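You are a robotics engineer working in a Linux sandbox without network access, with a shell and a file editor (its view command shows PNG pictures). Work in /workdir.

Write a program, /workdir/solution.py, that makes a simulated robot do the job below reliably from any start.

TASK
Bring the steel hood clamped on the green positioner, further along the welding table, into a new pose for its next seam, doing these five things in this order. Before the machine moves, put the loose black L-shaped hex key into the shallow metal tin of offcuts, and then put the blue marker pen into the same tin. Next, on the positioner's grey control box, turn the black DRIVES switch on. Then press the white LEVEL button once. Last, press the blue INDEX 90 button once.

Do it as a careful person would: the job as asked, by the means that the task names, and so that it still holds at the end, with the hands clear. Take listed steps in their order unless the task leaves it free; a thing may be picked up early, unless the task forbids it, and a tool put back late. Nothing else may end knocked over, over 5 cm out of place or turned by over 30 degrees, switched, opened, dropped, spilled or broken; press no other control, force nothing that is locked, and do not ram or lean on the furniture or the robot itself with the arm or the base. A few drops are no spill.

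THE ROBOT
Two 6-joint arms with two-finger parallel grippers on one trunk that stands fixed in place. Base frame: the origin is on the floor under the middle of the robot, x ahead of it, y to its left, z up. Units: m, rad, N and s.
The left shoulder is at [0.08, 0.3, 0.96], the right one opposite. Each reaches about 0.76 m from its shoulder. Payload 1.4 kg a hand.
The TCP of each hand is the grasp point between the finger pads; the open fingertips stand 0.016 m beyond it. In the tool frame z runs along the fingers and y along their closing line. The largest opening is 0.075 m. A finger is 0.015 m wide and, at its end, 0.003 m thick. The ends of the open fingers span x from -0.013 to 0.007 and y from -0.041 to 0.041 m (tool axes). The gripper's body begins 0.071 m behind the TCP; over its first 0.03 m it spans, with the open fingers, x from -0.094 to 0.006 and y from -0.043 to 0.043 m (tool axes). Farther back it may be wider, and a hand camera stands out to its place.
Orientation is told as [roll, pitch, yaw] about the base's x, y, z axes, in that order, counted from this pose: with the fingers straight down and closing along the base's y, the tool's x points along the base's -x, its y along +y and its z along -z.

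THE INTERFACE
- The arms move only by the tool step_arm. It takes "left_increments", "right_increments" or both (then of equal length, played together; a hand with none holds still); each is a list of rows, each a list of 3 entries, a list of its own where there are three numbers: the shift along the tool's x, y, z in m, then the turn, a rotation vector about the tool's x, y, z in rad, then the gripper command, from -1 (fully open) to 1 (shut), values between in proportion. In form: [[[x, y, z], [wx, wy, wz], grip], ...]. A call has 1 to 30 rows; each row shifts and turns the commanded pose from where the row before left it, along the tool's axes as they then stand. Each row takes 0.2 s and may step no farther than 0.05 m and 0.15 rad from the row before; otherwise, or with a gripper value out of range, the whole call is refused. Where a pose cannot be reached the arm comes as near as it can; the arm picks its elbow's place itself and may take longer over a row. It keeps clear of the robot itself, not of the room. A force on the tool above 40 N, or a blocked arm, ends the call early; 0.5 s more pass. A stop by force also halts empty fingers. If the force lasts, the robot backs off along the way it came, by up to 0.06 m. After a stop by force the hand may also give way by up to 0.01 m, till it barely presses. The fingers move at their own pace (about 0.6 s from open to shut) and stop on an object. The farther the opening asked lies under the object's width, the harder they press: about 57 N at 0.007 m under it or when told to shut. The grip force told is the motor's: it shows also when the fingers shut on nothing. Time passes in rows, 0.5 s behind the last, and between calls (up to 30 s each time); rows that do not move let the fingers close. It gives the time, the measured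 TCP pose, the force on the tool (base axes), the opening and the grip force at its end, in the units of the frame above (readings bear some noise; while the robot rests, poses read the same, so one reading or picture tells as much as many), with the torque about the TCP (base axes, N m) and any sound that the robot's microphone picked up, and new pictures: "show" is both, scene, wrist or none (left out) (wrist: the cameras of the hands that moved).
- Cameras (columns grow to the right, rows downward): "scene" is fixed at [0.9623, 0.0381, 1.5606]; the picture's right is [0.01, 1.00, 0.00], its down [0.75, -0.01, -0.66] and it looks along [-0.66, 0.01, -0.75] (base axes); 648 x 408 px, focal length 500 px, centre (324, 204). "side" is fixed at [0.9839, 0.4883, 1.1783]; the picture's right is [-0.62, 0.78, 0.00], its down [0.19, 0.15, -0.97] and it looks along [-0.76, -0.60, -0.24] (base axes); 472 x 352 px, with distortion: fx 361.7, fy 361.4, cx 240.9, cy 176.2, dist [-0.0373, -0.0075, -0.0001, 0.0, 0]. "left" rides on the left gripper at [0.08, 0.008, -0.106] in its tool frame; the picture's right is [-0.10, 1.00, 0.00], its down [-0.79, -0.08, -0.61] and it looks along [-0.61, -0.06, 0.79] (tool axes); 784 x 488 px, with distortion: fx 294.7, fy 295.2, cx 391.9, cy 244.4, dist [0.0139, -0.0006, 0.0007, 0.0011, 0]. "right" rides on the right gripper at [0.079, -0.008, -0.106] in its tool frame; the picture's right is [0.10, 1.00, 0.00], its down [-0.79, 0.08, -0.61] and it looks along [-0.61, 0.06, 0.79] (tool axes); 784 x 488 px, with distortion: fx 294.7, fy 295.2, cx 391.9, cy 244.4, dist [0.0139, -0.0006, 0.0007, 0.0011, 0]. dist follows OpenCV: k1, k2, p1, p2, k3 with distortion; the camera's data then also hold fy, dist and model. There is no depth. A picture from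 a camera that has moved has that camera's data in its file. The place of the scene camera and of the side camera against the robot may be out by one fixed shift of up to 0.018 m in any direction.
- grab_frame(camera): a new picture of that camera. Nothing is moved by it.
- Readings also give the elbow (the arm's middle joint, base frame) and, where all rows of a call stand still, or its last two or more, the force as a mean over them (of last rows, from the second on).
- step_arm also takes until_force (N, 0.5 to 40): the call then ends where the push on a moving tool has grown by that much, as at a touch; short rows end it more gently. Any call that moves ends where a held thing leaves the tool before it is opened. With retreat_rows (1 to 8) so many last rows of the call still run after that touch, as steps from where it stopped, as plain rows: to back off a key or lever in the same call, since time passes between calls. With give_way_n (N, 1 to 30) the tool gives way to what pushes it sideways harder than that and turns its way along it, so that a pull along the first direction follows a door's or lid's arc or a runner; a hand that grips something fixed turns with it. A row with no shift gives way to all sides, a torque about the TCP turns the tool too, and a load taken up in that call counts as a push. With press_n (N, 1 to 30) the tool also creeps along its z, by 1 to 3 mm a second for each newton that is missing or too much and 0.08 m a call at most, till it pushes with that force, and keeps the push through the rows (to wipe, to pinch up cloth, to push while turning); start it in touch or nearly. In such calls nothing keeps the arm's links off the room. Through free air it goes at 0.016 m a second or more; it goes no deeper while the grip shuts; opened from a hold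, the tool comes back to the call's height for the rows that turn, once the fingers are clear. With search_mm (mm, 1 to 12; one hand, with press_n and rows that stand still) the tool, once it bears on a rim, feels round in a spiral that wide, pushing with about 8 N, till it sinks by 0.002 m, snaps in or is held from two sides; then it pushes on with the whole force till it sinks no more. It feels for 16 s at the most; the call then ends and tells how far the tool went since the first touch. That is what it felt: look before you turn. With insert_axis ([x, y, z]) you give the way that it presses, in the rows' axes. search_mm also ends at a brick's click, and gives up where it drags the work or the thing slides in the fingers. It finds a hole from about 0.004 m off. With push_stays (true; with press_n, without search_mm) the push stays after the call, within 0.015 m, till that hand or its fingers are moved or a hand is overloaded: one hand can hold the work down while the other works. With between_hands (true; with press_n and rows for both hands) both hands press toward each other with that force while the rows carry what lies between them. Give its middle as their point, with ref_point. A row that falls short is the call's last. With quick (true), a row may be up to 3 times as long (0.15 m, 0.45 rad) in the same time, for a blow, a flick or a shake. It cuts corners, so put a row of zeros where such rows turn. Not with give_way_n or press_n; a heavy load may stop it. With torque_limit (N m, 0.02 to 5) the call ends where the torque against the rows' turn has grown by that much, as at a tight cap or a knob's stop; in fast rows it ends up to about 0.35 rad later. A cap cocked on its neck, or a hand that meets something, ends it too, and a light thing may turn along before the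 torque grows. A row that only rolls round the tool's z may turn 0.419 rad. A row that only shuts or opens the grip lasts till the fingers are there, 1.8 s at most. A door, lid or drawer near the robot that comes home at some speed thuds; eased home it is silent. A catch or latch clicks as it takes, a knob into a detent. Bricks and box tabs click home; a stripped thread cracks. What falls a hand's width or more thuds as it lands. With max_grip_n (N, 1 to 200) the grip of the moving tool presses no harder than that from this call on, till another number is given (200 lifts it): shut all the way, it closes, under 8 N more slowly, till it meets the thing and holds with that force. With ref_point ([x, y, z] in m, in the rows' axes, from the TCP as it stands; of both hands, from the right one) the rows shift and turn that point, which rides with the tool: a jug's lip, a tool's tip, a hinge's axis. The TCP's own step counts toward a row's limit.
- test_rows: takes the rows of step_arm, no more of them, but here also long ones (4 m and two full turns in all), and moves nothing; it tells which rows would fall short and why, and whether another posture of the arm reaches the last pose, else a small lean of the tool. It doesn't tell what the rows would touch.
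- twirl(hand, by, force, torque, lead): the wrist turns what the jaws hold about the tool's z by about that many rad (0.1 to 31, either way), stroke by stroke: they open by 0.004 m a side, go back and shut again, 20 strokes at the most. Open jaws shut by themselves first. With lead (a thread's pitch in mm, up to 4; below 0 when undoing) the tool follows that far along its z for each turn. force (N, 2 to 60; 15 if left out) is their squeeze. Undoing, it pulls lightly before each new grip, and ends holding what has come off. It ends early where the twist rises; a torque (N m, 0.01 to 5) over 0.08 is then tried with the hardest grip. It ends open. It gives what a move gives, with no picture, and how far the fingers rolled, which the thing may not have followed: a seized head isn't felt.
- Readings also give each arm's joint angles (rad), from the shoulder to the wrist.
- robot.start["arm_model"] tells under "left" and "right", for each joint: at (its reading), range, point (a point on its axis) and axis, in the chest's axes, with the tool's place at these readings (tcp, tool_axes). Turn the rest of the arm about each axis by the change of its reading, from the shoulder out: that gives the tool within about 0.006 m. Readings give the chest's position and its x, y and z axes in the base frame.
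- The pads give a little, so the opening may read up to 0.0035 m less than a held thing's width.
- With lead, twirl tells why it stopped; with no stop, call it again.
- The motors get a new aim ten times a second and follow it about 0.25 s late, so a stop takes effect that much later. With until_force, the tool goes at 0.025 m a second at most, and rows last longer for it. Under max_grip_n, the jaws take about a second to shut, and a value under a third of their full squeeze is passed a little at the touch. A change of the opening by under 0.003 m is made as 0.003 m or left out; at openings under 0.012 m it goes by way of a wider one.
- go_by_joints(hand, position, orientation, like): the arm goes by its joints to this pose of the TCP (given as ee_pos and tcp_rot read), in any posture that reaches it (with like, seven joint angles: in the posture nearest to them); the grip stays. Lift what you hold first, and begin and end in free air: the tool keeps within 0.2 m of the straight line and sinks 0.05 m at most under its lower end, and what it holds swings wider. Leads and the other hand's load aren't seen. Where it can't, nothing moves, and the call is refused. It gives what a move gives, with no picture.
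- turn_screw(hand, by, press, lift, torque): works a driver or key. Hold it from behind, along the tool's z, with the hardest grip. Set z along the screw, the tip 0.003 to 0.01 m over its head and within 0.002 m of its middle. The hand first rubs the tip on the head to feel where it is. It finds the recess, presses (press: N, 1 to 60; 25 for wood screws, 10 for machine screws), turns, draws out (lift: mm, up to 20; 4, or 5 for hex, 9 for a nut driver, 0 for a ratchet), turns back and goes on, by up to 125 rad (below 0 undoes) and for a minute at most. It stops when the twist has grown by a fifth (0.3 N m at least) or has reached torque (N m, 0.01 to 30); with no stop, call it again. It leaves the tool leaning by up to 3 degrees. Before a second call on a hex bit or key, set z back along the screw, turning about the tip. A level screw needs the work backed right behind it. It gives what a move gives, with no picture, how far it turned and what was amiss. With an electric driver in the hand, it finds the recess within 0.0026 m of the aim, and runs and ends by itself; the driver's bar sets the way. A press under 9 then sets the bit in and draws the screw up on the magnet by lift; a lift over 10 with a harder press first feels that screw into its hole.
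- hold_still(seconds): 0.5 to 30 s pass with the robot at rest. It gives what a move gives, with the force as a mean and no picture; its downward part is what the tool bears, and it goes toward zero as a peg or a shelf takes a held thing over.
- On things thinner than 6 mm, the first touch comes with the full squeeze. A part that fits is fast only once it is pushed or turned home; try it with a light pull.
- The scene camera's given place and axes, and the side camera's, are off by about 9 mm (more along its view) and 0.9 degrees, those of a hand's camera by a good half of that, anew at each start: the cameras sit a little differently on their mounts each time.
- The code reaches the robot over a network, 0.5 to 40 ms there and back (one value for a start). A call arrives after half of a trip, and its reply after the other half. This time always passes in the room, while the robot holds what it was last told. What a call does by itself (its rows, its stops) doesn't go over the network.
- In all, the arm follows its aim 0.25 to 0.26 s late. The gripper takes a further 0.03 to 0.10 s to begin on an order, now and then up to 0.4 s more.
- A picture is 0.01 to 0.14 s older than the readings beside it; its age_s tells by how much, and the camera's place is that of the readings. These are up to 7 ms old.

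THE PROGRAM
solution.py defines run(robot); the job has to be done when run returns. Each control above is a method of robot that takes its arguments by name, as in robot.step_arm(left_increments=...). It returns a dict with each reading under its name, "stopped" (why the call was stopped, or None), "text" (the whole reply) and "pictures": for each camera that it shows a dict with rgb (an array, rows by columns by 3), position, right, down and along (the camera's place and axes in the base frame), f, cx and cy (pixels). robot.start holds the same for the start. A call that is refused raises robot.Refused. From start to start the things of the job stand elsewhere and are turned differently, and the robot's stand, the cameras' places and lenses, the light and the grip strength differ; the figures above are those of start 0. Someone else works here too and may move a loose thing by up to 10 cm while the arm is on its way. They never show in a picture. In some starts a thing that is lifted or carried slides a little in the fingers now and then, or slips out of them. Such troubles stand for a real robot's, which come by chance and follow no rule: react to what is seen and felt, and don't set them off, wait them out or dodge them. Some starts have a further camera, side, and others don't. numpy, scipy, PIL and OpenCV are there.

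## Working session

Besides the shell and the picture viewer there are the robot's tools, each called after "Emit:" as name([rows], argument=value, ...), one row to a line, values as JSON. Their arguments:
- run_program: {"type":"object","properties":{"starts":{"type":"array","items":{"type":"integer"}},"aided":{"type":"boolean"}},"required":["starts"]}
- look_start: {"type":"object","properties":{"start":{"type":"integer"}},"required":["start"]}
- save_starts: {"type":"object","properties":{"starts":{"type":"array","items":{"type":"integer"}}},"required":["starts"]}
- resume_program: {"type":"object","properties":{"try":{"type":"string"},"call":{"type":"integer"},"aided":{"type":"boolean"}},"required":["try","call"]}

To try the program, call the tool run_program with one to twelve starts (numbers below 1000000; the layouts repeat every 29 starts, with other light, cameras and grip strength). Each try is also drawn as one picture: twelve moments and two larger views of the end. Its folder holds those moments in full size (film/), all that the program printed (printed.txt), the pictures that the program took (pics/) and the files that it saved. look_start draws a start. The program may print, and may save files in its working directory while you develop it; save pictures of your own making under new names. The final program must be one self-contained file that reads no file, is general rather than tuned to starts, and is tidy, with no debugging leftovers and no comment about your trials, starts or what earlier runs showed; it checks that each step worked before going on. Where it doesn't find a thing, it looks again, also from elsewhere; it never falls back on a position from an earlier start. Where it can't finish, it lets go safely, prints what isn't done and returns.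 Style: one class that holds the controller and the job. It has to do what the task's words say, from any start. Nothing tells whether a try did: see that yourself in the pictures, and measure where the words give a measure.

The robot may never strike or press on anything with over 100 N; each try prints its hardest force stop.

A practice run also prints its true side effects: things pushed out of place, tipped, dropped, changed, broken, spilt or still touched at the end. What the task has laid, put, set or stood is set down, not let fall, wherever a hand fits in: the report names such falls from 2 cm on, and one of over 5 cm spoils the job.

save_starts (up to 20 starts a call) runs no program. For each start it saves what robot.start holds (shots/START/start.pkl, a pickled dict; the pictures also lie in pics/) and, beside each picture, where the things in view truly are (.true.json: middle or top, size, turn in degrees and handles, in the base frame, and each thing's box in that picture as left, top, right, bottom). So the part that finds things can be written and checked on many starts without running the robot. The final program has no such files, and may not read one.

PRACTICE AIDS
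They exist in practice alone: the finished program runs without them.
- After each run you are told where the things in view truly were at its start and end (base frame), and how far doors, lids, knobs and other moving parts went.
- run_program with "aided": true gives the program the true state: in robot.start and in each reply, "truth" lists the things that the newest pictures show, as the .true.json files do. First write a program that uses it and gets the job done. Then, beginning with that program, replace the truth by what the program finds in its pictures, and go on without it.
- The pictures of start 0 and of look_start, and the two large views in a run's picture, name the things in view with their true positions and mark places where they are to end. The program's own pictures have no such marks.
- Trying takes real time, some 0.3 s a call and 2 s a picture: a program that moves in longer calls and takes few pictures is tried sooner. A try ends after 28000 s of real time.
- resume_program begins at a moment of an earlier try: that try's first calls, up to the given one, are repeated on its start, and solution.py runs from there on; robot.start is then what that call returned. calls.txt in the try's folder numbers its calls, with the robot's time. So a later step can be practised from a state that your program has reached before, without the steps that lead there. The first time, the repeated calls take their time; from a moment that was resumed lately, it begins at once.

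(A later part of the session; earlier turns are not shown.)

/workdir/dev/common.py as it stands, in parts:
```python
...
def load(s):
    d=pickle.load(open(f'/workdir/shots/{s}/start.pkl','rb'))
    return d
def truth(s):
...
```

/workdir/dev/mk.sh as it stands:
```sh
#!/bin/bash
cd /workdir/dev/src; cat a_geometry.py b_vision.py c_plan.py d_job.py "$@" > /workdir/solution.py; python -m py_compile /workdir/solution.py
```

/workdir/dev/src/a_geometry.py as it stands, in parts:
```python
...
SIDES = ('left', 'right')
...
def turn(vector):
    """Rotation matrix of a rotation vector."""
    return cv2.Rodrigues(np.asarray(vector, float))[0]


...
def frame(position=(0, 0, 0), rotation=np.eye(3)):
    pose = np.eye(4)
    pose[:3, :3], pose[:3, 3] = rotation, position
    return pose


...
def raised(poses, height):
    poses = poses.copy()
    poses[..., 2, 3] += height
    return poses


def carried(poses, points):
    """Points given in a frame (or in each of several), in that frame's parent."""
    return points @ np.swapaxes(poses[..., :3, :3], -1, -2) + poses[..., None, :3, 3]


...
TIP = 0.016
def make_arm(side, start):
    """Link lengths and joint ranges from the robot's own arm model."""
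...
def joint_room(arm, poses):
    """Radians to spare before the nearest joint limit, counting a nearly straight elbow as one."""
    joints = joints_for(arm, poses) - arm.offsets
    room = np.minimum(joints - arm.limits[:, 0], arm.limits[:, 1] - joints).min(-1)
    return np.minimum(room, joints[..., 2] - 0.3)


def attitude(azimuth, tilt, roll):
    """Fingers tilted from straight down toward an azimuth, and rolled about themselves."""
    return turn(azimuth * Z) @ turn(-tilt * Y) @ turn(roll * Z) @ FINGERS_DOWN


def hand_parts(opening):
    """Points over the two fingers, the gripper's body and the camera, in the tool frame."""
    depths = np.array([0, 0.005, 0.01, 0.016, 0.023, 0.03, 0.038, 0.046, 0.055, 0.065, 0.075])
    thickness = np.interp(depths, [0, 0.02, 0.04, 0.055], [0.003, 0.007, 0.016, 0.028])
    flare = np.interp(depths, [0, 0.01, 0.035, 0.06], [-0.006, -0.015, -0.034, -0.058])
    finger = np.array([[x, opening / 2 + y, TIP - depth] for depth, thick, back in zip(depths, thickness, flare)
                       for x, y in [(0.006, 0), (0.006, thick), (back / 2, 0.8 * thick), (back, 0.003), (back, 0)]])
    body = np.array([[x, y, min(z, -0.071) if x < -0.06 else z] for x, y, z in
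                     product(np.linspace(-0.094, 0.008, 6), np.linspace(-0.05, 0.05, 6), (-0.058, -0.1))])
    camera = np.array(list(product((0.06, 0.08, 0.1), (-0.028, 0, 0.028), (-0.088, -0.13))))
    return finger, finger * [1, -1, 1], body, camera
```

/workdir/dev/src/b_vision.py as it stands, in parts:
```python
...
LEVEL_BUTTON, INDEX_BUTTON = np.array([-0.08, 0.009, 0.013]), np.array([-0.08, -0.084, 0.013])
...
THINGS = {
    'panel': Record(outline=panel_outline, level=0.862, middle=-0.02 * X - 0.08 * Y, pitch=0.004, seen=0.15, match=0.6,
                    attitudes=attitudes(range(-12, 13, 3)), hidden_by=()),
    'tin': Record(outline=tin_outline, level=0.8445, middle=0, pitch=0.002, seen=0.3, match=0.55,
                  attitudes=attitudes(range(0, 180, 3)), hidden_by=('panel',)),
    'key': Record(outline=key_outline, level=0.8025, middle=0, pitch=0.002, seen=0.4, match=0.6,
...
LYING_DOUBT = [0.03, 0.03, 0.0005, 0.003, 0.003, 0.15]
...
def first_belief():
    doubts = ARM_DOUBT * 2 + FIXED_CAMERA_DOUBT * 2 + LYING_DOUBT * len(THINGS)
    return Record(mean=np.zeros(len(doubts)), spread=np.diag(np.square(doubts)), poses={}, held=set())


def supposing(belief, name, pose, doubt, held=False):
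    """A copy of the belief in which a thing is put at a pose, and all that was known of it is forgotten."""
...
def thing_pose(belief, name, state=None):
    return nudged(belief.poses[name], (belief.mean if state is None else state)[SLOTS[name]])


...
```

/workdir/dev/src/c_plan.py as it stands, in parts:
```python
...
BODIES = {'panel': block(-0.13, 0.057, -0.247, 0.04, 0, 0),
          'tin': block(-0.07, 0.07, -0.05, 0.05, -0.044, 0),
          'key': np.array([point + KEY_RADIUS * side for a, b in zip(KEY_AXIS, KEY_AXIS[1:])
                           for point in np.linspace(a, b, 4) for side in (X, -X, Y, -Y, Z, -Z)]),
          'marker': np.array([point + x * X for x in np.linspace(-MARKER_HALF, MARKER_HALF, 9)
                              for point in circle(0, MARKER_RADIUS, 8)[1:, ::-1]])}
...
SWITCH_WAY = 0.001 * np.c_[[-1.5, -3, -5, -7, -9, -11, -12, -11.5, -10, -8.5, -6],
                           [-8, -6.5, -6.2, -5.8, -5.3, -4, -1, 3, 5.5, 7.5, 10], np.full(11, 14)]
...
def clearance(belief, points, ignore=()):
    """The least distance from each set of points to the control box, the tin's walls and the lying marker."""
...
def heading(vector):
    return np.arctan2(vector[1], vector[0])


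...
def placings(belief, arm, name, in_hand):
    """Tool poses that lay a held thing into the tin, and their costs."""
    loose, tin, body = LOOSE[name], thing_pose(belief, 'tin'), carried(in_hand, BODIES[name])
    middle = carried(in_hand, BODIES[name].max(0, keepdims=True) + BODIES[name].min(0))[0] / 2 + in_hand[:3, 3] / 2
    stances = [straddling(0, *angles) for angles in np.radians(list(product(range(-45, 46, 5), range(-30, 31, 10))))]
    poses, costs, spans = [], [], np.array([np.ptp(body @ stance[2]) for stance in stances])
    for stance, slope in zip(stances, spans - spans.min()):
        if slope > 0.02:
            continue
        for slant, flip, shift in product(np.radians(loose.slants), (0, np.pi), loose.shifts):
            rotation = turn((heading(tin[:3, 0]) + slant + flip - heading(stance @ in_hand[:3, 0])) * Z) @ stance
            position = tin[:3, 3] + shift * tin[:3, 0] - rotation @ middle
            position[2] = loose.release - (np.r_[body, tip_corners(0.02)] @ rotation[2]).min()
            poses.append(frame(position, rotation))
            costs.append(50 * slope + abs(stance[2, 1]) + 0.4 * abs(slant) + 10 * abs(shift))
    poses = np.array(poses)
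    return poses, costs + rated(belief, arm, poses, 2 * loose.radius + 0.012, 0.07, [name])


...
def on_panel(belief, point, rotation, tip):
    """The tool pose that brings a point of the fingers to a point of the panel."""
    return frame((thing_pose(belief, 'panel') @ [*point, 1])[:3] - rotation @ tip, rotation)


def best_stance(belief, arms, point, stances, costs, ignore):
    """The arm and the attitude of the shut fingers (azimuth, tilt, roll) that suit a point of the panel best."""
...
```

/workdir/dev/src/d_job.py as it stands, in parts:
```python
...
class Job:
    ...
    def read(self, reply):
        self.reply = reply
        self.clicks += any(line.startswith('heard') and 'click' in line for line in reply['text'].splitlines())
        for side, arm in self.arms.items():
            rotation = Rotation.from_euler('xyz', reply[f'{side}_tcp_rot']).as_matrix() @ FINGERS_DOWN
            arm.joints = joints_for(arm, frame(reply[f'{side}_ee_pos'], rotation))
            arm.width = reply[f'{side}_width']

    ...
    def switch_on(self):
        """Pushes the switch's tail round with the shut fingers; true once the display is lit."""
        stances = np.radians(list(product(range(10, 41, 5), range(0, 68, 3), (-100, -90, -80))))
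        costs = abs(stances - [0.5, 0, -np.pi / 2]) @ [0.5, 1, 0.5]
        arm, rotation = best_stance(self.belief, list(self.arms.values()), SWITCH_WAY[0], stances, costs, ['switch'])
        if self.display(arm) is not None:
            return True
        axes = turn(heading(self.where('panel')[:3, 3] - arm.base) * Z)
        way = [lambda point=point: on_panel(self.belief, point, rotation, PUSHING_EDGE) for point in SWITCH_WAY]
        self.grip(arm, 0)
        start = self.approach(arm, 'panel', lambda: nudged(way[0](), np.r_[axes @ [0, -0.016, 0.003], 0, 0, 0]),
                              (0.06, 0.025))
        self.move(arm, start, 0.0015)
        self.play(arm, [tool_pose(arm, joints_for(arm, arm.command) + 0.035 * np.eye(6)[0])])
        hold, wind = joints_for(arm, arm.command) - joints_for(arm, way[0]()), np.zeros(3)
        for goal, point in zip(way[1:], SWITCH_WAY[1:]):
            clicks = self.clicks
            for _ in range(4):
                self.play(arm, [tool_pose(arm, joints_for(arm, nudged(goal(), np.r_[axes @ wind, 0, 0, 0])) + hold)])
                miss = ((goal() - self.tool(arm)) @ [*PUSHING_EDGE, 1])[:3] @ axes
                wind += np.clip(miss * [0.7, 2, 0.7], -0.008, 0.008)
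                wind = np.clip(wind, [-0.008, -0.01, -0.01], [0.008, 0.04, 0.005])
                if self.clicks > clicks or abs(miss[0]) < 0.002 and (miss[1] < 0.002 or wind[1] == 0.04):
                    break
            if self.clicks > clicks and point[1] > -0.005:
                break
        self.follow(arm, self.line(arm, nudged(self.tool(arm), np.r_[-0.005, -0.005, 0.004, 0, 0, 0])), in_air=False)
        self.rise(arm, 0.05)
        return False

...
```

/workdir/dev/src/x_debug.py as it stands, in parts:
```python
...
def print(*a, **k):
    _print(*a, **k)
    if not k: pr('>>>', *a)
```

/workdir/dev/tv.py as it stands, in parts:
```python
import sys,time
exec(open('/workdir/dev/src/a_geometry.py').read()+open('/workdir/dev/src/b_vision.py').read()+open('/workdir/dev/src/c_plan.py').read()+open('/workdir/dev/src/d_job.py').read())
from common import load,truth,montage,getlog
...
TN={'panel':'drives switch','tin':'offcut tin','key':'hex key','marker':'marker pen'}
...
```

View /workdir/dev/z.png

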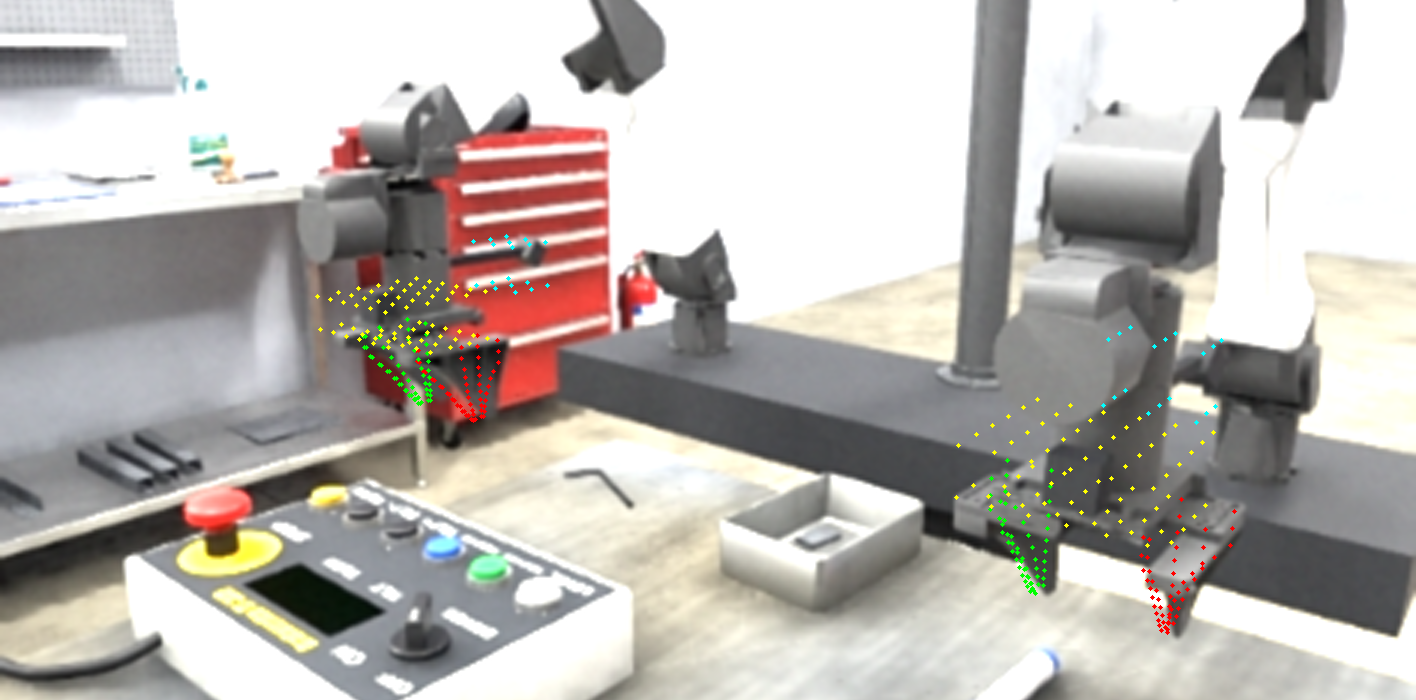

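```bash
cd /workdir/dev; cat > t11.py <<'E'
from tv import *
for s in (5,17,19):
    d=load(s); T=truth(s); arms=[make_arm(h,d) for h in SIDES]; b=first_belief()
    for n,tn in TN.items():
        t=T[tn]; b=supposing(b,n,frame([*t['centre'][:2],THINGS[n].level],turn(np.radians(t.get('yaw',0) if n!='panel' else 0)*Z)),LYING_DOUBT)
    print(s,T['drives switch']['centre'])
    for arm in arms:
        for az in range(-30,40,10):
            out=[]
            for roll in (-115,-90,-70,-50,-30,-10,10,30,50,70,90,115):
              for tilt in range(0,80,2):
                P=on_panel(b,SWITCH_WAY[0],attitude(*np.radians([az,tilt,roll])),TIP*Z)
                r=min(joint_room(arm,P),joint_room(arm,raised(P,.03))); 
                if r>0.15: 
                    g=[clearance(b,carried(P,p),['switch'])*1e3 for p in hand_parts(0)]
                    out.append('%d:t%d,%.0f,%.0f'%(roll,tilt,g[2],g[3])); break
            if out: print('  ',arm.side[0],az,' '.join(out))
E
python t11.py
```

```text
5 [0.726, 0.114, 0.875]
   l -30 -90:t46,16,82 -70:t48,15,66 -50:t52,12,45 -30:t54,19,27 -10:t56,29,5 10:t58,35,4 30:t58,32,3 50:t58,22,7 70:t56,14,27 90:t52,10,49 115:t48,14,71
   l -20 -90:t46,16,76 -70:t50,10,54 -50:t52,12,34 -30:t54,19,13 -10:t56,29,2 10:t56,35,6 30:t56,29,2 50:t54,22,16 70:t52,12,31 90:t48,13,53 115:t44,17,76
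   l -10 -115:t46,10,88 -90:t50,10,64 -70:t52,7,43 -50:t54,9,21 -30:t56,16,2 -10:t56,29,4 10:t56,33,2 30:t54,27,8 50:t52,16,16 70:t50,10,34 90:t46,16,54
   l 0 -115:t50,4,77 -90:t54,4,50 -70:t58,-2,28 -50:t58,3,6 -30:t60,10,2 -10:t58,26,1 10:t58,29,1 30:t56,18,4 50:t52,12,11 70:t50,10,33 90:t46,16,53
   l 10 -115:t58,-13,60 -90:t62,-8,35 -70:t64,-6,10 -50:t66,-9,0 -30:t64,5,-1 -10:t64,19,-4 10:t60,24,-3 30:t58,13,-5 50:t54,9,5 70:t50,10,24 90:t50,10,46
   l 20 -115:t72,-41,41 -90:t78,-21,7 -70:t78,-20,-9 -50:t76,-11,-11 -30:t74,1,-17 -10:t70,15,-15 10:t66,16,-20 30:t62,8,-15 50:t58,3,-5 70:t54,4,13 90:t68,-12,14
   l 30 10:t76,3,-45 30:t70,-2,-33 50:t66,-5,-23 70:t60,-5,4 90:t78,-21,2
17 [0.726, 0.014, 0.875]
   l -30 -90:t56,2,72 -70:t58,4,55 -50:t62,-3,36 -30:t64,5,17 -10:t66,16,-3 10:t66,25,-0 30:t66,23,-3 50:t64,17,1 70:t62,5,15 90:t60,7,41 115:t56,6,61
   l -20 -90:t58,-2,61 -70:t62,-5,39 -50:t64,-2,18 -30:t66,2,-2 -10:t66,16,-4 10:t66,22,-5 30:t64,22,-2 50:t62,10,4 70:t60,7,18 90:t56,1,44
   l -10 -115:t60,-10,72 -90:t64,-6,44 -70:t68,-5,18 -50:t68,-3,-1 -30:t68,-1,-9 -10:t68,13,-8 10:t66,22,-5 30:t64,15,-1 50:t62,9,2 70:t58,-2,17 90:t54,4,43
   l 0 -115:t70,-25,51 -90:t76,-18,15 -70:t78,-20,-3 -50:t78,-14,-15 -30:t76,-12,-13 -10:t74,5,-13 10:t70,14,-10 30:t66,9,-6 50:t64,-4,-4 70:t60,-3,13 90:t56,1,37
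   l 10 10:t78,4,-21 30:t72,-5,-23 50:t68,-3,-15 70:t64,-3,4 90:t66,-6,18
   l 20 50:t76,-11,-35 70:t72,-11,-12 90:t76,-18,-1
   r -20 -90:t76,-18,45 -70:t74,-14,33
   r -10 -90:t66,-6,41 -70:t66,-3,21 -50:t70,-4,-1 -30:t74,-6,-14
   r 0 -90:t58,-2,46 -70:t62,-3,20 -50:t66,-6,-5 -30:t68,-1,-8 -10:t72,8,-11 10:t76,6,-14 30:t78,-5,-16
   r 10 -90:t56,1,42 -70:t60,-5,18 -50:t64,-6,2 -30:t66,2,-5 -10:t68,13,-7 10:t70,11,-16 30:t72,-5,-23 50:t72,-5,-17 70:t70,-8,-8 90:t68,-7,14 115:t62,-12,50
   r 20 -90:t58,-2,41 -70:t60,-5,18 -50:t64,-6,3 -30:t66,4,-5 -10:t66,20,-13 10:t68,13,-21 30:t68,-1,-26 50:t66,-2,-23 70:t64,-5,-8 90:t60,-5,29 115:t56,-2,60
   r 30 -115:t56,-11,61 -90:t60,-5,41 -70:t64,-6,11 -50:t66,3,0 -30:t68,11,-11 -10:t68,21,-26 10:t66,16,-30 30:t66,2,-25 50:t64,-4,-18 70:t60,-5,4 90:t58,-2,33
19 [0.676, 0.064, 0.875]
   l -30 -90:t38,29,90 -70:t42,23,73 -50:t44,24,56 -30:t48,27,37 -10:t48,38,16 10:t50,44,9 30:t50,42,9 50:t48,34,25 70:t46,28,44 90:t42,23,62 115:t38,28,83
   l -20 -90:t40,26,83 -70:t44,20,63 -50:t46,21,45 -30:t48,27,23 -10:t48,38,13 10:t48,45,13 30:t48,38,17 50:t46,31,29 70:t42,24,50 90:t40,26,64
   l -10 -115:t40,18,94 -90:t44,19,72 -70:t46,17,53 -50:t48,18,32 -30:t50,24,9 -10:t50,36,9 10:t50,40,13 30:t48,34,19 50:t44,26,31 70:t42,23,50 90:t38,29,66
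   l 0 -115:t44,11,84 -90:t48,13,58 -70:t52,7,38 -50:t54,9,11 -30:t54,19,7 -10:t52,34,11 10:t50,39,13 30:t48,28,17 50:t46,21,24 70:t42,23,44 90:t38,29,66
   l 10 -115:t52,-0,68 -90:t56,1,42 -70:t60,-5,18 -50:t60,0,3 -30:t60,10,3 -10:t58,26,-1 10:t54,32,-0 30:t52,21,8 50:t48,18,19 70:t44,20,35 90:t64,-6,21
   l 20 -115:t66,-29,48 -90:t70,-12,22 -70:t72,-12,1 -50:t70,-5,-8 -30:t68,3,-9 -10:t64,22,-12 10:t60,24,-16 30:t56,16,-4 50:t52,12,9 70:t48,14,26 90:t74,-15,3
   l 30 -10:t76,11,-31 10:t70,11,-39 30:t66,2,-25 50:t60,0,-9 70:t66,-11,-3
   r -20 -70:t72,-11,33 -50:t76,-11,16
   r -10 -90:t72,-12,34 -70:t62,-3,26 -50:t66,-3,0 -30:t70,-4,-12 -10:t76,3,-18
   r 0 -90:t60,-2,42 -70:t56,1,31 -50:t60,0,2 -30:t64,5,-4 -10:t68,13,-7 10:t72,11,-11 30:t74,0,-11 50:t76,-11,-14 70:t78,-20,-17 90:t76,-18,11 115:t72,-22,34
   r 10 -90:t50,10,50 -70:t54,4,28 -50:t58,3,7 -30:t60,10,3 -10:t64,19,-4 10:t66,17,-12 30:t66,2,-11 50:t66,-3,-12 70:t66,-3,0 90:t64,-6,21 115:t58,-6,56
   r 20 -90:t50,10,51 -70:t54,4,28 -50:t56,6,12 -30:t60,11,-0 -10:t62,25,-11 10:t62,21,-17 30:t62,8,-15 50:t62,-2,-14 70:t60,-5,1 90:t56,1,36 115:t52,0,66
   r 30 -90:t52,7,49 -70:t56,1,27 -50:t58,5,7 -30:t60,19,-7 -10:t60,31,-12 10:t60,24,-18 30:t60,10,-21 50:t58,3,-5 70:t56,1,10 90:t52,7,42
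```

```bash
cd /workdir/dev; python - <<'E'
import re
p='src/a_geometry.py'; s=open(p).read()
old=s[s.index("    body = np.array([[x, y, min(z"):s.index("    camera = np.array(list(product((0.06")]
s=s.replace(old,"    body = np.array(list(product(np.linspace(-0.094, 0.008, 6), np.linspace(-0.045, 0.045, 6), (-0.068, -0.1))))\n")
open(p,'w').write(s)
p='src/c_plan.py'; s=open(p).read()
s=s.replace("    middle = carried(in_hand, BODIES[name].max(0, keepdims=True) + BODIES[name].min(0))[0] / 2 + in_hand[:3, 3] / 2\n","    middle = in_hand[:3, 3]\n")
open(p,'w').write(s)
p='src/d_job.py'; s=open(p).read()
s=s.replace("product(range(10, 41, 5), range(0, 68, 3), (-100, -90, -80))","product(range(-10, 41, 5), range(0, 68, 2), (-100, -90, -80))")
open(p,'w').write(s)
p='t10.py'; s=open(p).read()
s=s.replace("product(range(10, 41, 5), range(0, 68, 3), (-100, -90, -80))","product(range(-10, 41, 5), range(0, 68, 2), (-100, -90, -80))")
s=s.replace("    print(s,","""    for B in (LEVEL_BUTTON,INDEX_BUTTON):
        a=arms[0] if thing_pose(b,'panel')[1,3]+B[1]>0 else arms[1]; o=(thing_pose(b,'panel')@[*B,1])[:3]-a.base
        stances = np.radians(list(product((-15, 0, 15), range(0, 62, 3), range(-110, 111, 10)))); cs = abs(stances - [0, 0, np.pi / 2]) @ [0.5, 2, 0.1]
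        _,Rb=best_stance(b,[a],B+.002*Z,stances+heading(o)*X,cs,['buttons']); out.append('%s t%.0f'%(a.side[0],np.degrees(np.arccos(-Rb[2,2]))))
    print(s,""")
open(p,'w').write(s)
E
python t10.py
```

```text
0 k r 0 p30 l0 pick 0.00 place 0.24 1.0s | m l 0 p10 l0 pick 0.00 place 0.24 0.1s | l t27 | r t24 | knob r az 25 tilt 48 elbow 0.70 gap 0.011
1 k r 0 p30 l0 pick 0.00 place 0.24 0.7s | m l 0 p10 l0 pick 0.00 place 0.24 0.1s | r t27 | r t21 | knob r az 25 tilt 44 elbow 0.72 gap 0.011
2 k r 0 p30 l0 pick 0.00 place 0.24 0.6s | m l 0 p15 l0 pick 0.00 place 0.26 0.1s | r t27 | r t21 | knob r az 25 tilt 44 elbow 0.72 gap 0.011
3 k l 0 p10 l0 pick 0.00 place 0.55 2.1s | m l 0 p20 l0 pick 0.00 place 0.36 0.4s | r t27 | r t21 | knob r az 25 tilt 44 elbow 0.71 gap 0.011
4 k r 0 p25 l0 pick 0.00 place 0.35 1.1s | m r 0 p15 l0 pick 0.21 place 0.26 0.5s | r t24 | r t18 | knob r az 30 tilt 42 elbow 0.67 gap 0.011
5 k l 0.3 p20 l0 pick 0.18 place 0.14 0.4s | m l 0 p10 l0 pick 0.00 place 0.24 0.1s | l t30 | l t36 | knob l az -5 tilt 54 elbow 0.65 gap 0.011
6 k r 0.3 p15 l0 pick 0.47 place 0.23 0.9s | m l 0 p35 l0 pick 0.00 place 1.25 0.8s | r t33 | r t27 | knob r az 25 tilt 54 elbow 0.68 gap 0.011
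7 k r 0.3 p5 l0 pick 0.00 place 0.21 1.7s | m l 0 p15 l0 pick 0.00 place 0.26 0.1s | r t27 | r t21 | knob r az 25 tilt 44 elbow 0.72 gap 0.011
8 k r 0.3 p15 l0 pick 0.00 place 0.20 1.0s | m l 0 p15 l0 pick 0.00 place 0.26 0.1s | r t27 | r t21 | knob r az 25 tilt 44 elbow 0.71 gap 0.011
9 k r 0 p30 l0 pick 0.00 place 0.24 0.4s | m l 0 p10 l0 pick 0.00 place 0.24 0.2s | r t15 | r t9 | knob r az 25 tilt 30 elbow 0.74 gap 0.011
10 k r 0.3 p5 l0 pick 0.00 place 0.21 1.7s | m l 0 p10 l0 pick 0.00 place 0.24 0.3s | r t18 | r t12 | knob r az 30 tilt 34 elbow 0.72 gap 0.011
11 k r 0 p30 l0 pick 0.00 place 0.24 1.8s | m l 0 p10 l0 pick 0.00 place 0.24 0.1s | r t24 | r t18 | knob r az 25 tilt 40 elbow 0.67 gap 0.011
12 k r 0 p30 l0 pick 0.00 place 0.24 2.4s | m l 0 p10 l0 pick 0.00 place 0.24 0.2s | l t27 | r t24 | knob r az 25 tilt 48 elbow 0.70 gap 0.011
13 k l 0 p30 l0 pick 0.00 place 0.24 1.8s | m l 0 p20 l0 pick 0.00 place 0.35 0.1s | r t27 | r t21 | knob r az 25 tilt 44 elbow 0.71 gap 0.011
14 k l 0.3 p5 l0 pick 0.00 place 0.21 1.9s | m l 0 p10 l0 pick 0.00 place 0.24 0.1s | l t27 | r t24 | knob r az 25 tilt 48 elbow 0.70 gap 0.011
15 k r 0 p30 l0 pick 0.00 place 0.24 1.0s | m l 0 p10 l0 pick 0.00 place 0.24 0.2s | r t18 | r t12 | knob r az 30 tilt 34 elbow 0.72 gap 0.011
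16 k r 0 p30 l0 pick 0.00 place 0.24 1.4s | m l 0 p10 l0 pick 0.00 place 0.24 0.1s | r t33 | r t27 | knob r az 25 tilt 54 elbow 0.69 gap 0.011
17 k r 0.3 p10 l0 pick 0.00 place 0.21 0.6s | m l 0 p20 l0 pick 0.00 place 0.35 0.2s | l t39 | r t33 | knob r az 15 tilt 58 elbow 0.63 gap 0.007
18 k r 0 p20 l0 pick 0.00 place 0.43 0.7s | m l 0 p10 l0 pick 0.00 place 0.24 0.1s | l t27 | r t24 | knob r az 25 tilt 48 elbow 0.70 gap 0.011
19 k r 0 p0 l0 pick 0.00 place 0.55 0.8s | m l 0 p10 l0 pick 0.00 place 0.24 0.1s | l t24 | r t27 | knob r az 25 tilt 54 elbow 0.70 gap 0.011
20 k r 0 p30 l0 pick 0.00 place 0.24 0.2s | m l 0 p15 l0 pick 0.00 place 0.29 0.1s | r t33 | r t27 | knob r az 25 tilt 54 elbow 0.68 gap 0.011
21 k r 0.3 p10 l0 pick 0.00 place 0.21 0.7s | m l 0 p10 l0 pick 0.00 place 0.24 0.2s | r t27 | r t21 | knob r az 25 tilt 44 elbow 0.71 gap 0.011
22 k r 0.3 p10 l0 pick 0.00 place 0.21 1.0s | m r 0 p25 l0 pick 0.00 place 0.43 0.2s | r t33 | r t27 | knob r az 25 tilt 54 elbow 0.68 gap 0.011
23 k r 0.3 p25 l0 pick 0.00 place 0.17 1.7s | m l 0 p20 l0 pick 0.00 place 0.35 0.1s | r t15 | r t9 | knob r az 25 tilt 30 elbow 0.74 gap 0.011
24 k r 0 p-5 l0 pick 0.00 place 0.52 1.0s | m l 0 p-5 l0 pick 0.00 place 0.58 0.5s | r t24 | r t18 | knob r az 30 tilt 42 elbow 0.67 gap 0.011
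25 k l 0.3 p20 l0 pick 0.00 place 0.14 2.2s | m l 0 p20 l10 pick 0.00 place 0.29 0.1s | l t39 | r t33 | knob r az 15 tilt 58 elbow 0.62 gap 0.007
26 k r 0 p30 l0 pick 0.00 place 0.24 1.3s | m l 0 p10 l0 pick 0.00 place 0.24 0.2s | l t27 | r t24 | knob r az 25 tilt 48 elbow 0.70 gap 0.011
27 k r 0 p-10 l0 pick 0.00 place 0.51 2.1s | m l 0 p20 l0 pick 0.00 place 0.35 0.1s | r t24 | r t18 | knob r az 30 tilt 42 elbow 0.67 gap 0.011
28 k r 0 p30 l0 pick 0.00 place 0.24 0.7s | m l 0 p30 l0 pick 0.00 place 0.58 0.4s | r t33 | r t27 | knob r az 25 tilt 54 elbow 0.68 gap 0.011
```

```bash
cd /workdir; dev/mk.sh x_debug.py
```

```text
(no output)
```

Emit:
run_program(starts=[0], aided=true)

```text
start 0: the program ran to its end; ended at 243 s after 154 calls; force stops 0; side effects: none; picture: runs/013_start0/film.png
truly, at the start (base frame, m): hex key middle [0.342, -0.185, 0.802], turned -116.0 degrees; offcut tin middle [0.333, 0.056, 0.822], turned -3.0 degrees; marker pen middle [0.439, 0.252, 0.809], turned -3.0 degrees; drives switch middle [0.676, 0.014, 0.875], turned to 0.0 degrees (shut 0.0, open 90.0); LEVEL button middle [0.596, 0.023, 0.871], slid to -0.0 (shut 0.0, open 0.004); INDEX 90 button middle [0.596, -0.07, 0.871], slid to -0.0 (shut 0.0, open 0.004); TURN button middle [0.596, -0.207, 0.871], slid to -0.0 (shut 0.0, open 0.004); pliers middle [0.602, 0.383, 0.808], turned 12.0 degrees; steel offcut middle [0.36, 0.078, 0.807], turned 21.0 degrees; TILT - button middle [0.596, -0.163, 0.871], slid to -0.0 (shut 0.0, open 0.004); steel offcut middle [0.305, 0.076, 0.807], turned -12.0 degrees; TILT + button middle [0.596, -0.116, 0.871], slid to -0.0 (shut 0.0, open 0.004); steel offcut middle [0.361, 0.036, 0.807], turned -23.0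 degrees; steel offcut middle [0.306, 0.034, 0.807], turned -10.0 degrees; red emergency stop button middle [0.687, -0.192, 0.893], slid to 0.0 (shut 0.0, open 0.008); WELD POS button middle [0.596, -0.023, 0.871], slid to -0.0 (shut 0.0, open 0.004)
truly, at the end (base frame, m): hex key middle [0.336, 0.057, 0.812], turned -151.0 degrees; offcut tin middle [0.333, 0.056, 0.822], turned -3.0 degrees; marker pen middle [0.332, 0.052, 0.822], turned -34.0 degrees; drives switch middle [0.676, 0.014, 0.875], turned to 89.6 degrees (shut 0.0, open 90.0); LEVEL button middle [0.596, 0.023, 0.871], slid to -0.0 (shut 0.0, open 0.004); INDEX 90 button middle [0.596, -0.07, 0.871], slid to -0.0 (shut 0.0, open 0.004); pliers middle [0.602, 0.383, 0.808], turned 12.0 degrees; steel offcut middle [0.305, 0.076, 0.807], turned -12.0 degrees; steel offcut middle [0.36, 0.078, 0.807], turned 21.0 degrees; TURN button middle [0.596, -0.207, 0.871], slid to -0.0 (shut 0.0, open 0.004); steel offcut middle [0.306, 0.034, 0.807], turned -10.0 degrees; TILT - button middle [0.596, -0.163, 0.871], slid to -0.0 (shut 0.0, open 0.004); steel offcut middle [0.361, 0.036, 0.807], turned -23.0 degrees
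truly, parts that move: drives switch turns from 0 (shut) to 90 (open) degrees: 0 at the start, 0 to 90 on the way, 89.6 at the end; LEVEL button slides from 0 (shut) to 4 (open) mm: -0 at the start, -0 to 4 on the way, -0 at the end; INDEX 90 button slides from 0 (shut) to 4 (open) mm: -0 at the start, -0 to 4 on the way, -0 at the end; TURN button slides from 0 (shut) to 4 (open) mm: -0 at the start, -0 to -0 on the way, -0 at the end; TILT - button slides from 0 (shut) to 4 (open) mm: -0 at the start, -0 to -0 on the way, -0 at the end; TILT + button slides from 0 (shut) to 4 (open) mm: -0 at the start, -0 to -0 on the way, -0 at the end; red emergency stop button slides from 0 (shut) to 8 (open) mm: 0 at the start, 0 to 0 on the way, 0 at the end; WELD POS button slides from 0 (shut) to 4 (open) mm: -0 at the start, -0 to -0 on the way, -0 at the end
Setback: the key has moved.
All five steps are done.
```

```bash
cd /workdir; cat runs/013_start0/trace.txt | cut -c1-190
```

```text
   ok L1 fingers(held) n1 seen 1.00 match 1.00 strain 1.5 [-0.  0.  0.] [-0.  0. -0.] None 0.0s
   ok L2 fingers(held) n1 seen 1.00 match 0.97 strain 1.2 [-0.  0.  0.] [ 0. -0. -0.] None 0.0s
2.3 find ['panel']
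   ok L4 panel n1 seen 0.66 match 0.87 strain 1.1 [669.4  24.3 862. ] [-0. -0.  3.] ([0.676, 0.014, 0.875], None) 0.1s
16.8 find ['tin']
   ok L6 tin n1 seen 0.95 match 0.98 strain 0.6 [333.   56.1 844.5] [  0.   0. 177.] ([0.333, 0.056, 0.822], -3.0) 0.3s
   NO L6 panel n15 seen 0.00 match 0.00 strain 0.0 [669.4  24.3 862. ] [-0. -0.  3.] ([0.676, 0.014, 0.875], None) 0.0s
32.4 put_away ['key']
32.4 find ['key']
   ok L8 key n1 seen 1.00 match 0.95 strain 0.3 [ 340.3 -176.9  802.5] [   0.   -0. -114.] ([0.342, -0.185, 0.802], -116.0) 0.5s
   NO L8 tin n15 seen 0.70 match 0.36 strain 1.5 [333.   56.1 844.5] [  0.   0. 177.] ([0.333, 0.056, 0.822], -3.0) 0.3s
   NO L8 panel n15 seen 0.33 match 0.92 strain 2.0 [669.6  24.3 862. ] [-0. -0.  3.] ([0.676, 0.014, 0.875], None) 0.3s
48.8 pick right key [0.005, -0.0155, 0] [180.  30.   0.]
   grip 0.028 -> 0.0281
   ok L9 key n1 seen 1.00 match 0.84 strain 1.5 [ 341.2 -181.   802.5] [   0.    0. -115.] ([0.342, -0.185, 0.802], -116.0) 0.0s
   move x1 [ 0.3 -2.2  0.4] elbow 2.16
   ok L10 key n16 seen 0.84 match 0.98 strain 0.6 [ 406.6 -138.1  802.4] [   0.    0. -131.] ([0.408, -0.143, 0.802], -132.0) 0.5s
>>> Setback: the key has moved.
59.8 put_away ['key']
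59.8 find ['key']
   ok L11 key n1 seen 1.00 match 0.97 strain 0.7 [ 406.7 -137.9  802.4] [   0.   -0. -131.] ([0.408, -0.143, 0.802], -132.0) 0.0s
   ok L11 tin n1 seen 0.55 match 0.93 strain 1.0 [332.4  57.8 844.6] [ -0.  -0. 178.] ([0.333, 0.056, 0.822], -3.0) 0.0s
   NO L11 panel n15 seen 0.19 match 1.00 strain 1.4 [677.6  17.5 862. ] [-0. -0.  1.] ([0.676, 0.014, 0.875], None) 0.3s
63.6 pick right key [0.005, -0.0155, 0] [180.  30.   0.]
   grip 0.028 -> 0.0281
   ok L12 key n1 seen 1.00 match 0.82 strain 0.7 [ 410.5 -141.6  802.3] [   0.    0. -132.] ([0.408, -0.143, 0.802], -132.0) 0.0s
   move x1 [-1.5 -1.  -1. ] elbow 1.91
   ok L13 key n1 seen 1.00 match 0.89 strain 0.4 [ 410.4 -141.7  802.3] [   0.    0. -132.] ([0.408, -0.143, 0.802], -132.0) 0.0s
   move x1 [-1.2 -0.   0. ] elbow 1.93
   touch [ 0.3  1.  -0.2] [-3.7, -2.7, 13.5]
   grip 0.000 -> 0.0046
   ok L14 key(held) n1 seen 0.59 match 0.90 strain 0.5 [  2.  -16.1  15.3] [-177.   31.    2.] ([0.414, -0.14, 0.877], -133.0) 0.0s
77.1 place ['right']
   ok L15 key(held) n15 seen 0.59 match 0.67 strain 0.1 [  1.5 -16.1  15.2] [-178.   30.    2.] ([0.33, 0.057, 0.889], -151.0) 0.2s
   ok L15 tin n1 seen 0.78 match 0.98 strain 1.5 [333.7  59.2 844.6] [ -0.  -0. 177.] ([0.333, 0.056, 0.822], -3.0) 0.0s
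   move x1 [-0.3  0.8  1.2] elbow 1.44
   ok L16 key(held) n2 seen 0.59 match 0.81 strain 0.2 [  2.  -16.5  14.9] [-177.   31.    2.] ([0.331, 0.059, 0.862], -151.0) 0.0s
   ok L16 tin n1 seen 0.91 match 0.86 strain 1.0 [334.9  58.5 844.6] [ -0.  -0. 177.] ([0.333, 0.056, 0.822], -3.0) 0.0s
   move x1 [-0.7  0.5 -1.4] elbow 1.44
   move x1 [ 1.5 -0.3  0.9] elbow 1.51
85.4 release ['right']
   grip 0.017 -> 0.0165
89.4 put_away ['key']
89.4 find ['key']
   ok L17 key n1 seen 1.00 match 0.91 strain 0.6 [335.4  58.3 812.8] [   0.   -1. -151.] ([0.336, 0.056, 0.812], -151.0) 0.0s
   ok L17 tin n1 seen 0.90 match 1.00 strain 1.0 [333.9  58.4 844.6] [ -0.  -0. 177.] ([0.333, 0.056, 0.822], -3.0) 0.0s
   NO L17 panel n15 seen 0.24 match 0.66 strain 1.1 [678.1  19.1 862. ] [-0. -0.  0.] ([0.676, 0.014, 0.875], None) 0.3s
92.7 put_away ['marker']
92.7 find ['marker']
   ok L19 marker n5 seen 1.00 match 0.65 strain 1.6 [437.9 255.  809.2] [ 0.  0. -3.] ([0.439, 0.252, 0.809], -3.0) 1.0s
   NO L19 tin n15 seen 0.00 match 0.00 strain 0.0 [337.5  56.1 844.4] [ -0.  -0. 177.] ([0.333, 0.056, 0.822], -3.0) 0.0s
   NO L19 panel n15 seen 0.00 match 0.00 strain 0.0 [681.3  13.8 862. ] [-0. -0. -0.] ([0.676, 0.014, 0.875], None) 0.0s
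106.9 pick left marker [0, 0, 0] [ 0. 10.  0.]
   grip 0.040 -> 0.0399
   ok L20 marker n1 seen 1.00 match 0.80 strain 0.8 [437.  255.9 809.2] [ 0.  0. -3.] ([0.439, 0.252, 0.809], -3.0) 0.0s
   move x2 [ 0.7 -0.2 -0. ] elbow 1.47
   ok L21 marker n1 seen 1.00 match 0.80 strain 0.6 [437.3 256.4 809.2] [ 0.  0. -3.] ([0.439, 0.252, 0.809], -3.0) 0.0s
   move x4 [-0.4 -1.   0. ] elbow 1.49
   touch [-0.3  0.5 -2.1] [-2.1, 0.2, 4.4]
   grip 0.000 -> 0.0155
   ok L22 marker(held) n1 seen 0.67 match 0.76 strain 0.3 [2.  0.2 6.6] [-179.  -10.  180.] ([0.439, 0.26, 0.88], -3.0) 0.0s
122.6 place ['left']
   ok L23 marker(held) n15 seen 0.66 match 0.66 strain 0.1 [1.9 0.3 6.9] [-178.  -10.  180.] ([0.341, 0.056, 0.903], -35.0) 0.2s
   ok L23 tin n1 seen 0.80 match 0.98 strain 1.9 [336.1  55.7 844.3] [ -0.  -0. 177.] ([0.333, 0.056, 0.822], -3.0) 0.0s
   move x1 [-0.3 -0.5  0.3] elbow 1.45
   ok L24 marker(held) n15 seen 0.66 match 0.71 strain 0.1 [2.2 0.3 6.7] [-177.  -10.  180.] ([0.335, 0.053, 0.872], -34.0) 0.2s
   ok L24 tin n1 seen 0.77 match 0.92 strain 1.3 [334.5  56.  844.2] [ -0.   0. 177.] ([0.333, 0.056, 0.822], -3.0) 0.0s
   move x1 [ 0.7 -0.7  0.6] elbow 1.47
   move x1 [-1.7 -0.5  0.1] elbow 1.56
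130.6 release ['left']
   grip 0.028 -> 0.0277
134.6 put_away ['marker']
134.6 find ['marker']
   ok L25 marker n26 seen 0.93 match 0.70 strain 0.6 [331.8  56.6 827.6] [  3.   5. -34.] ([0.332, 0.052, 0.822], -34.0) 1.4s
   ok L25 tin n1 seen 0.90 match 1.00 strain 0.9 [334.7  57.9 844.2] [ -0.   0. 177.] ([0.333, 0.056, 0.822], -3.0) 0.0s
   NO L25 panel n15 seen 0.23 match 0.86 strain 1.3 [680.6  15.1 862. ] [-0. -0. -0.] ([0.676, 0.014, 0.875], None) 0.3s
148.4 switch_on []
148.4 find ['panel', 'right']
   ok L26 panel n1 seen 0.58 match 0.81 strain 1.2 [680.5  12.9 861.9] [-0. -0. -0.] ([0.676, 0.014, 0.875], None) 0.0s
   NO L26 tin n15 seen 0.00 match 0.00 strain 0.0 [334.5  58.3 844.3] [ -0.   0. 177.] ([0.333, 0.056, 0.822], -3.0) 0.0s
   ok L27 panel n1 seen 0.58 match 0.82 strain 0.2 [680.4  12.9 861.9] [-0. -0. -0.] ([0.676, 0.014, 0.875], None) 0.0s
   display None [0.0]
   grip 0.000 -> 0.0000
   ok L28 panel n1 seen 0.51 match 0.96 strain 1.6 [679.   14.1 861.9] [-0. -0. -0.] ([0.676, 0.014, 0.875], None) 0.0s
   move x1 [-1.   1.3 -1.2] elbow 0.60
   ok L29 panel n1 seen 0.28 match 0.95 strain 0.3 [678.9  14.3 861.9] [-0. -0. -0.] ([0.676, 0.014, 0.875], None) 0.0s
   move x3 [ 1.1 -0.6  0.1] elbow 0.64
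   t 169.8 ['heard: click']
172.1 switch_on []
172.1 find ['panel', 'right']
   ok L30 panel n1 seen 0.56 match 0.99 strain 1.6 [679.4  12.5 861.9] [-0. -0. -0.] ([0.676, 0.014, 0.875], None) 0.0s
   NO L30 tin n15 seen 0.00 match 0.00 strain 0.0 [334.   57.9 844.3] [ -0.  -0. 177.] ([0.333, 0.056, 0.822], -3.0) 0.0s
   ok L31 panel n1 seen 0.56 match 0.94 strain 0.3 [679.7  12.7 861.9] [-0. -0. -0.] ([0.676, 0.014, 0.875], None) 0.0s
   ok L32 panel n1 seen 0.56 match 0.95 strain 0.3 [679.9  12.9 861.9] [-0. -0. -0.] ([0.676, 0.014, 0.875], None) 0.0s
   alike 1.000 > 0.97
   display 233 [89.6]
176.9 press []
176.9 find ['panel', 'left']
   ok L33 panel n1 seen 0.54 match 0.99 strain 0.8 [679.   15.3 861.9] [-0. -0.  0.] ([0.676, 0.014, 0.875], None) 0.0s
   NO L33 tin n15 seen 0.00 match 0.00 strain 0.0 [333.2  58.1 844.3] [ -0.  -0. 177.] ([0.333, 0.056, 0.822], -3.0) 0.0s
   ok L34 panel n1 seen 0.54 match 0.98 strain 0.2 [679.1  15.4 861.9] [-0. -0.  0.] ([0.676, 0.014, 0.875], None) 0.0s
   ok L35 panel n1 seen 0.54 match 0.98 strain 0.4 [678.8  15.  861.9] [-0. -0.  0.] ([0.676, 0.014, 0.875], None) 0.0s
   alike 0.999 > 0.97
   display 222 [89.6]
   alike 1.000 > 0.80
   grip 0.000 -> 0.0000
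   ok L36 panel n1 seen 0.43 match 1.00 strain 1.4 [678.3  17.4 861.9] [-0. -0.  0.] ([0.676, 0.014, 0.875], None) 0.0s
   move x1 [-2.4  1.3 -1.3] elbow 0.65
   ok L37 panel n1 seen 0.40 match 0.99 strain 0.7 [678.1  17.8 861.9] [-0. -0.  0.] ([0.676, 0.014, 0.875], None) 0.0s
   move x1 [-0.   0.8  1.1] elbow 0.68
   t 201.3 ['heard: click']
202.5 press []
202.5 find ['panel', 'left']
   ok L38 panel n1 seen 0.49 match 0.97 strain 1.5 [678.1  15.9 861.9] [-0. -0. -0.] ([0.676, 0.014, 0.875], None) 0.0s
   NO L38 tin n15 seen 0.00 match 0.00 strain 0.0 [333.   58.7 844.3] [ -0.  -0. 177.] ([0.333, 0.056, 0.822], -3.0) 0.0s
   ok L39 panel n1 seen 0.49 match 0.97 strain 0.2 [678.2  15.9 861.9] [-0. -0. -0.] ([0.676, 0.014, 0.875], None) 0.0s
   ok L40 panel n1 seen 0.49 match 0.95 strain 0.1 [678.3  15.9 861.9] [-0. -0. -0.] ([0.676, 0.014, 0.875], None) 0.0s
   alike 1.000 > 0.97
   display 236 [89.6]
   alike 0.172 > 0.80
206.5 press []
206.5 find ['panel', 'right']
   ok L41 panel n1 seen 0.49 match 0.91 strain 0.6 [678.3  16.5 861.9] [ 0. -0.  0.] ([0.676, 0.014, 0.875], None) 0.0s
   NO L41 tin n15 seen 0.01 match 0.00 strain 0.0 [333.   58.5 844.3] [ -0.  -0. 177.] ([0.333, 0.056, 0.822], -3.0) 0.0s
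   ok L42 panel n1 seen 0.49 match 0.91 strain 0.1 [678.2  16.4 861.9] [ 0. -0.  0.] ([0.676, 0.014, 0.875], None) 0.0s
   ok L43 panel n1 seen 0.49 match 0.91 strain 0.1 [678.2  16.4 861.9] [ 0. -0.  0.] ([0.676, 0.014, 0.875], None) 0.0s
   alike 1.000 > 0.97
   display 251 [89.6]
   alike 1.000 > 0.80
   grip 0.000 -> 0.0000
   ok L44 panel n1 seen 0.45 match 0.91 strain 0.5 [678.   15.8 861.9] [-0. -0.  0.] ([0.676, 0.014, 0.875], None) 0.0s
   move x2 [-0.7  0.3 -2.1] elbow 0.68
   ok L45 panel n1 seen 0.40 match 0.86 strain 1.1 [677.1  16.5 861.9] [-0. -0.  0.] ([0.676, 0.014, 0.875], None) 0.0s
   move x1 [-0.2  0.2  1.4] elbow 0.71
   t 230.0 ['heard: click']
231.2 press []
231.2 find ['panel', 'right']
   ok L46 panel n1 seen 0.49 match 0.91 strain 0.5 [677.7  16.2 861.9] [ 0. -0.  0.] ([0.676, 0.014, 0.875], None) 0.0s
   NO L46 tin n15 seen 0.05 match 0.00 strain 0.0 [333.   58.4 844.3] [ -0.  -0. 177.] ([0.333, 0.056, 0.822], -3.0) 0.0s
   ok L47 panel n1 seen 0.49 match 0.91 strain 0.1 [677.6  16.2 861.9] [ 0. -0.  0.] ([0.676, 0.014, 0.875], None) 0.0s
   ok L48 panel n1 seen 0.49 match 0.91 strain 0.2 [677.6  16.3 861.9] [ 0. -0.  0.] ([0.676, 0.014, 0.875], None) 0.0s
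   alike 1.000 > 0.97
   display 252 [89.6]
   alike 0.228 > 0.80
>>> All five steps are done.
```

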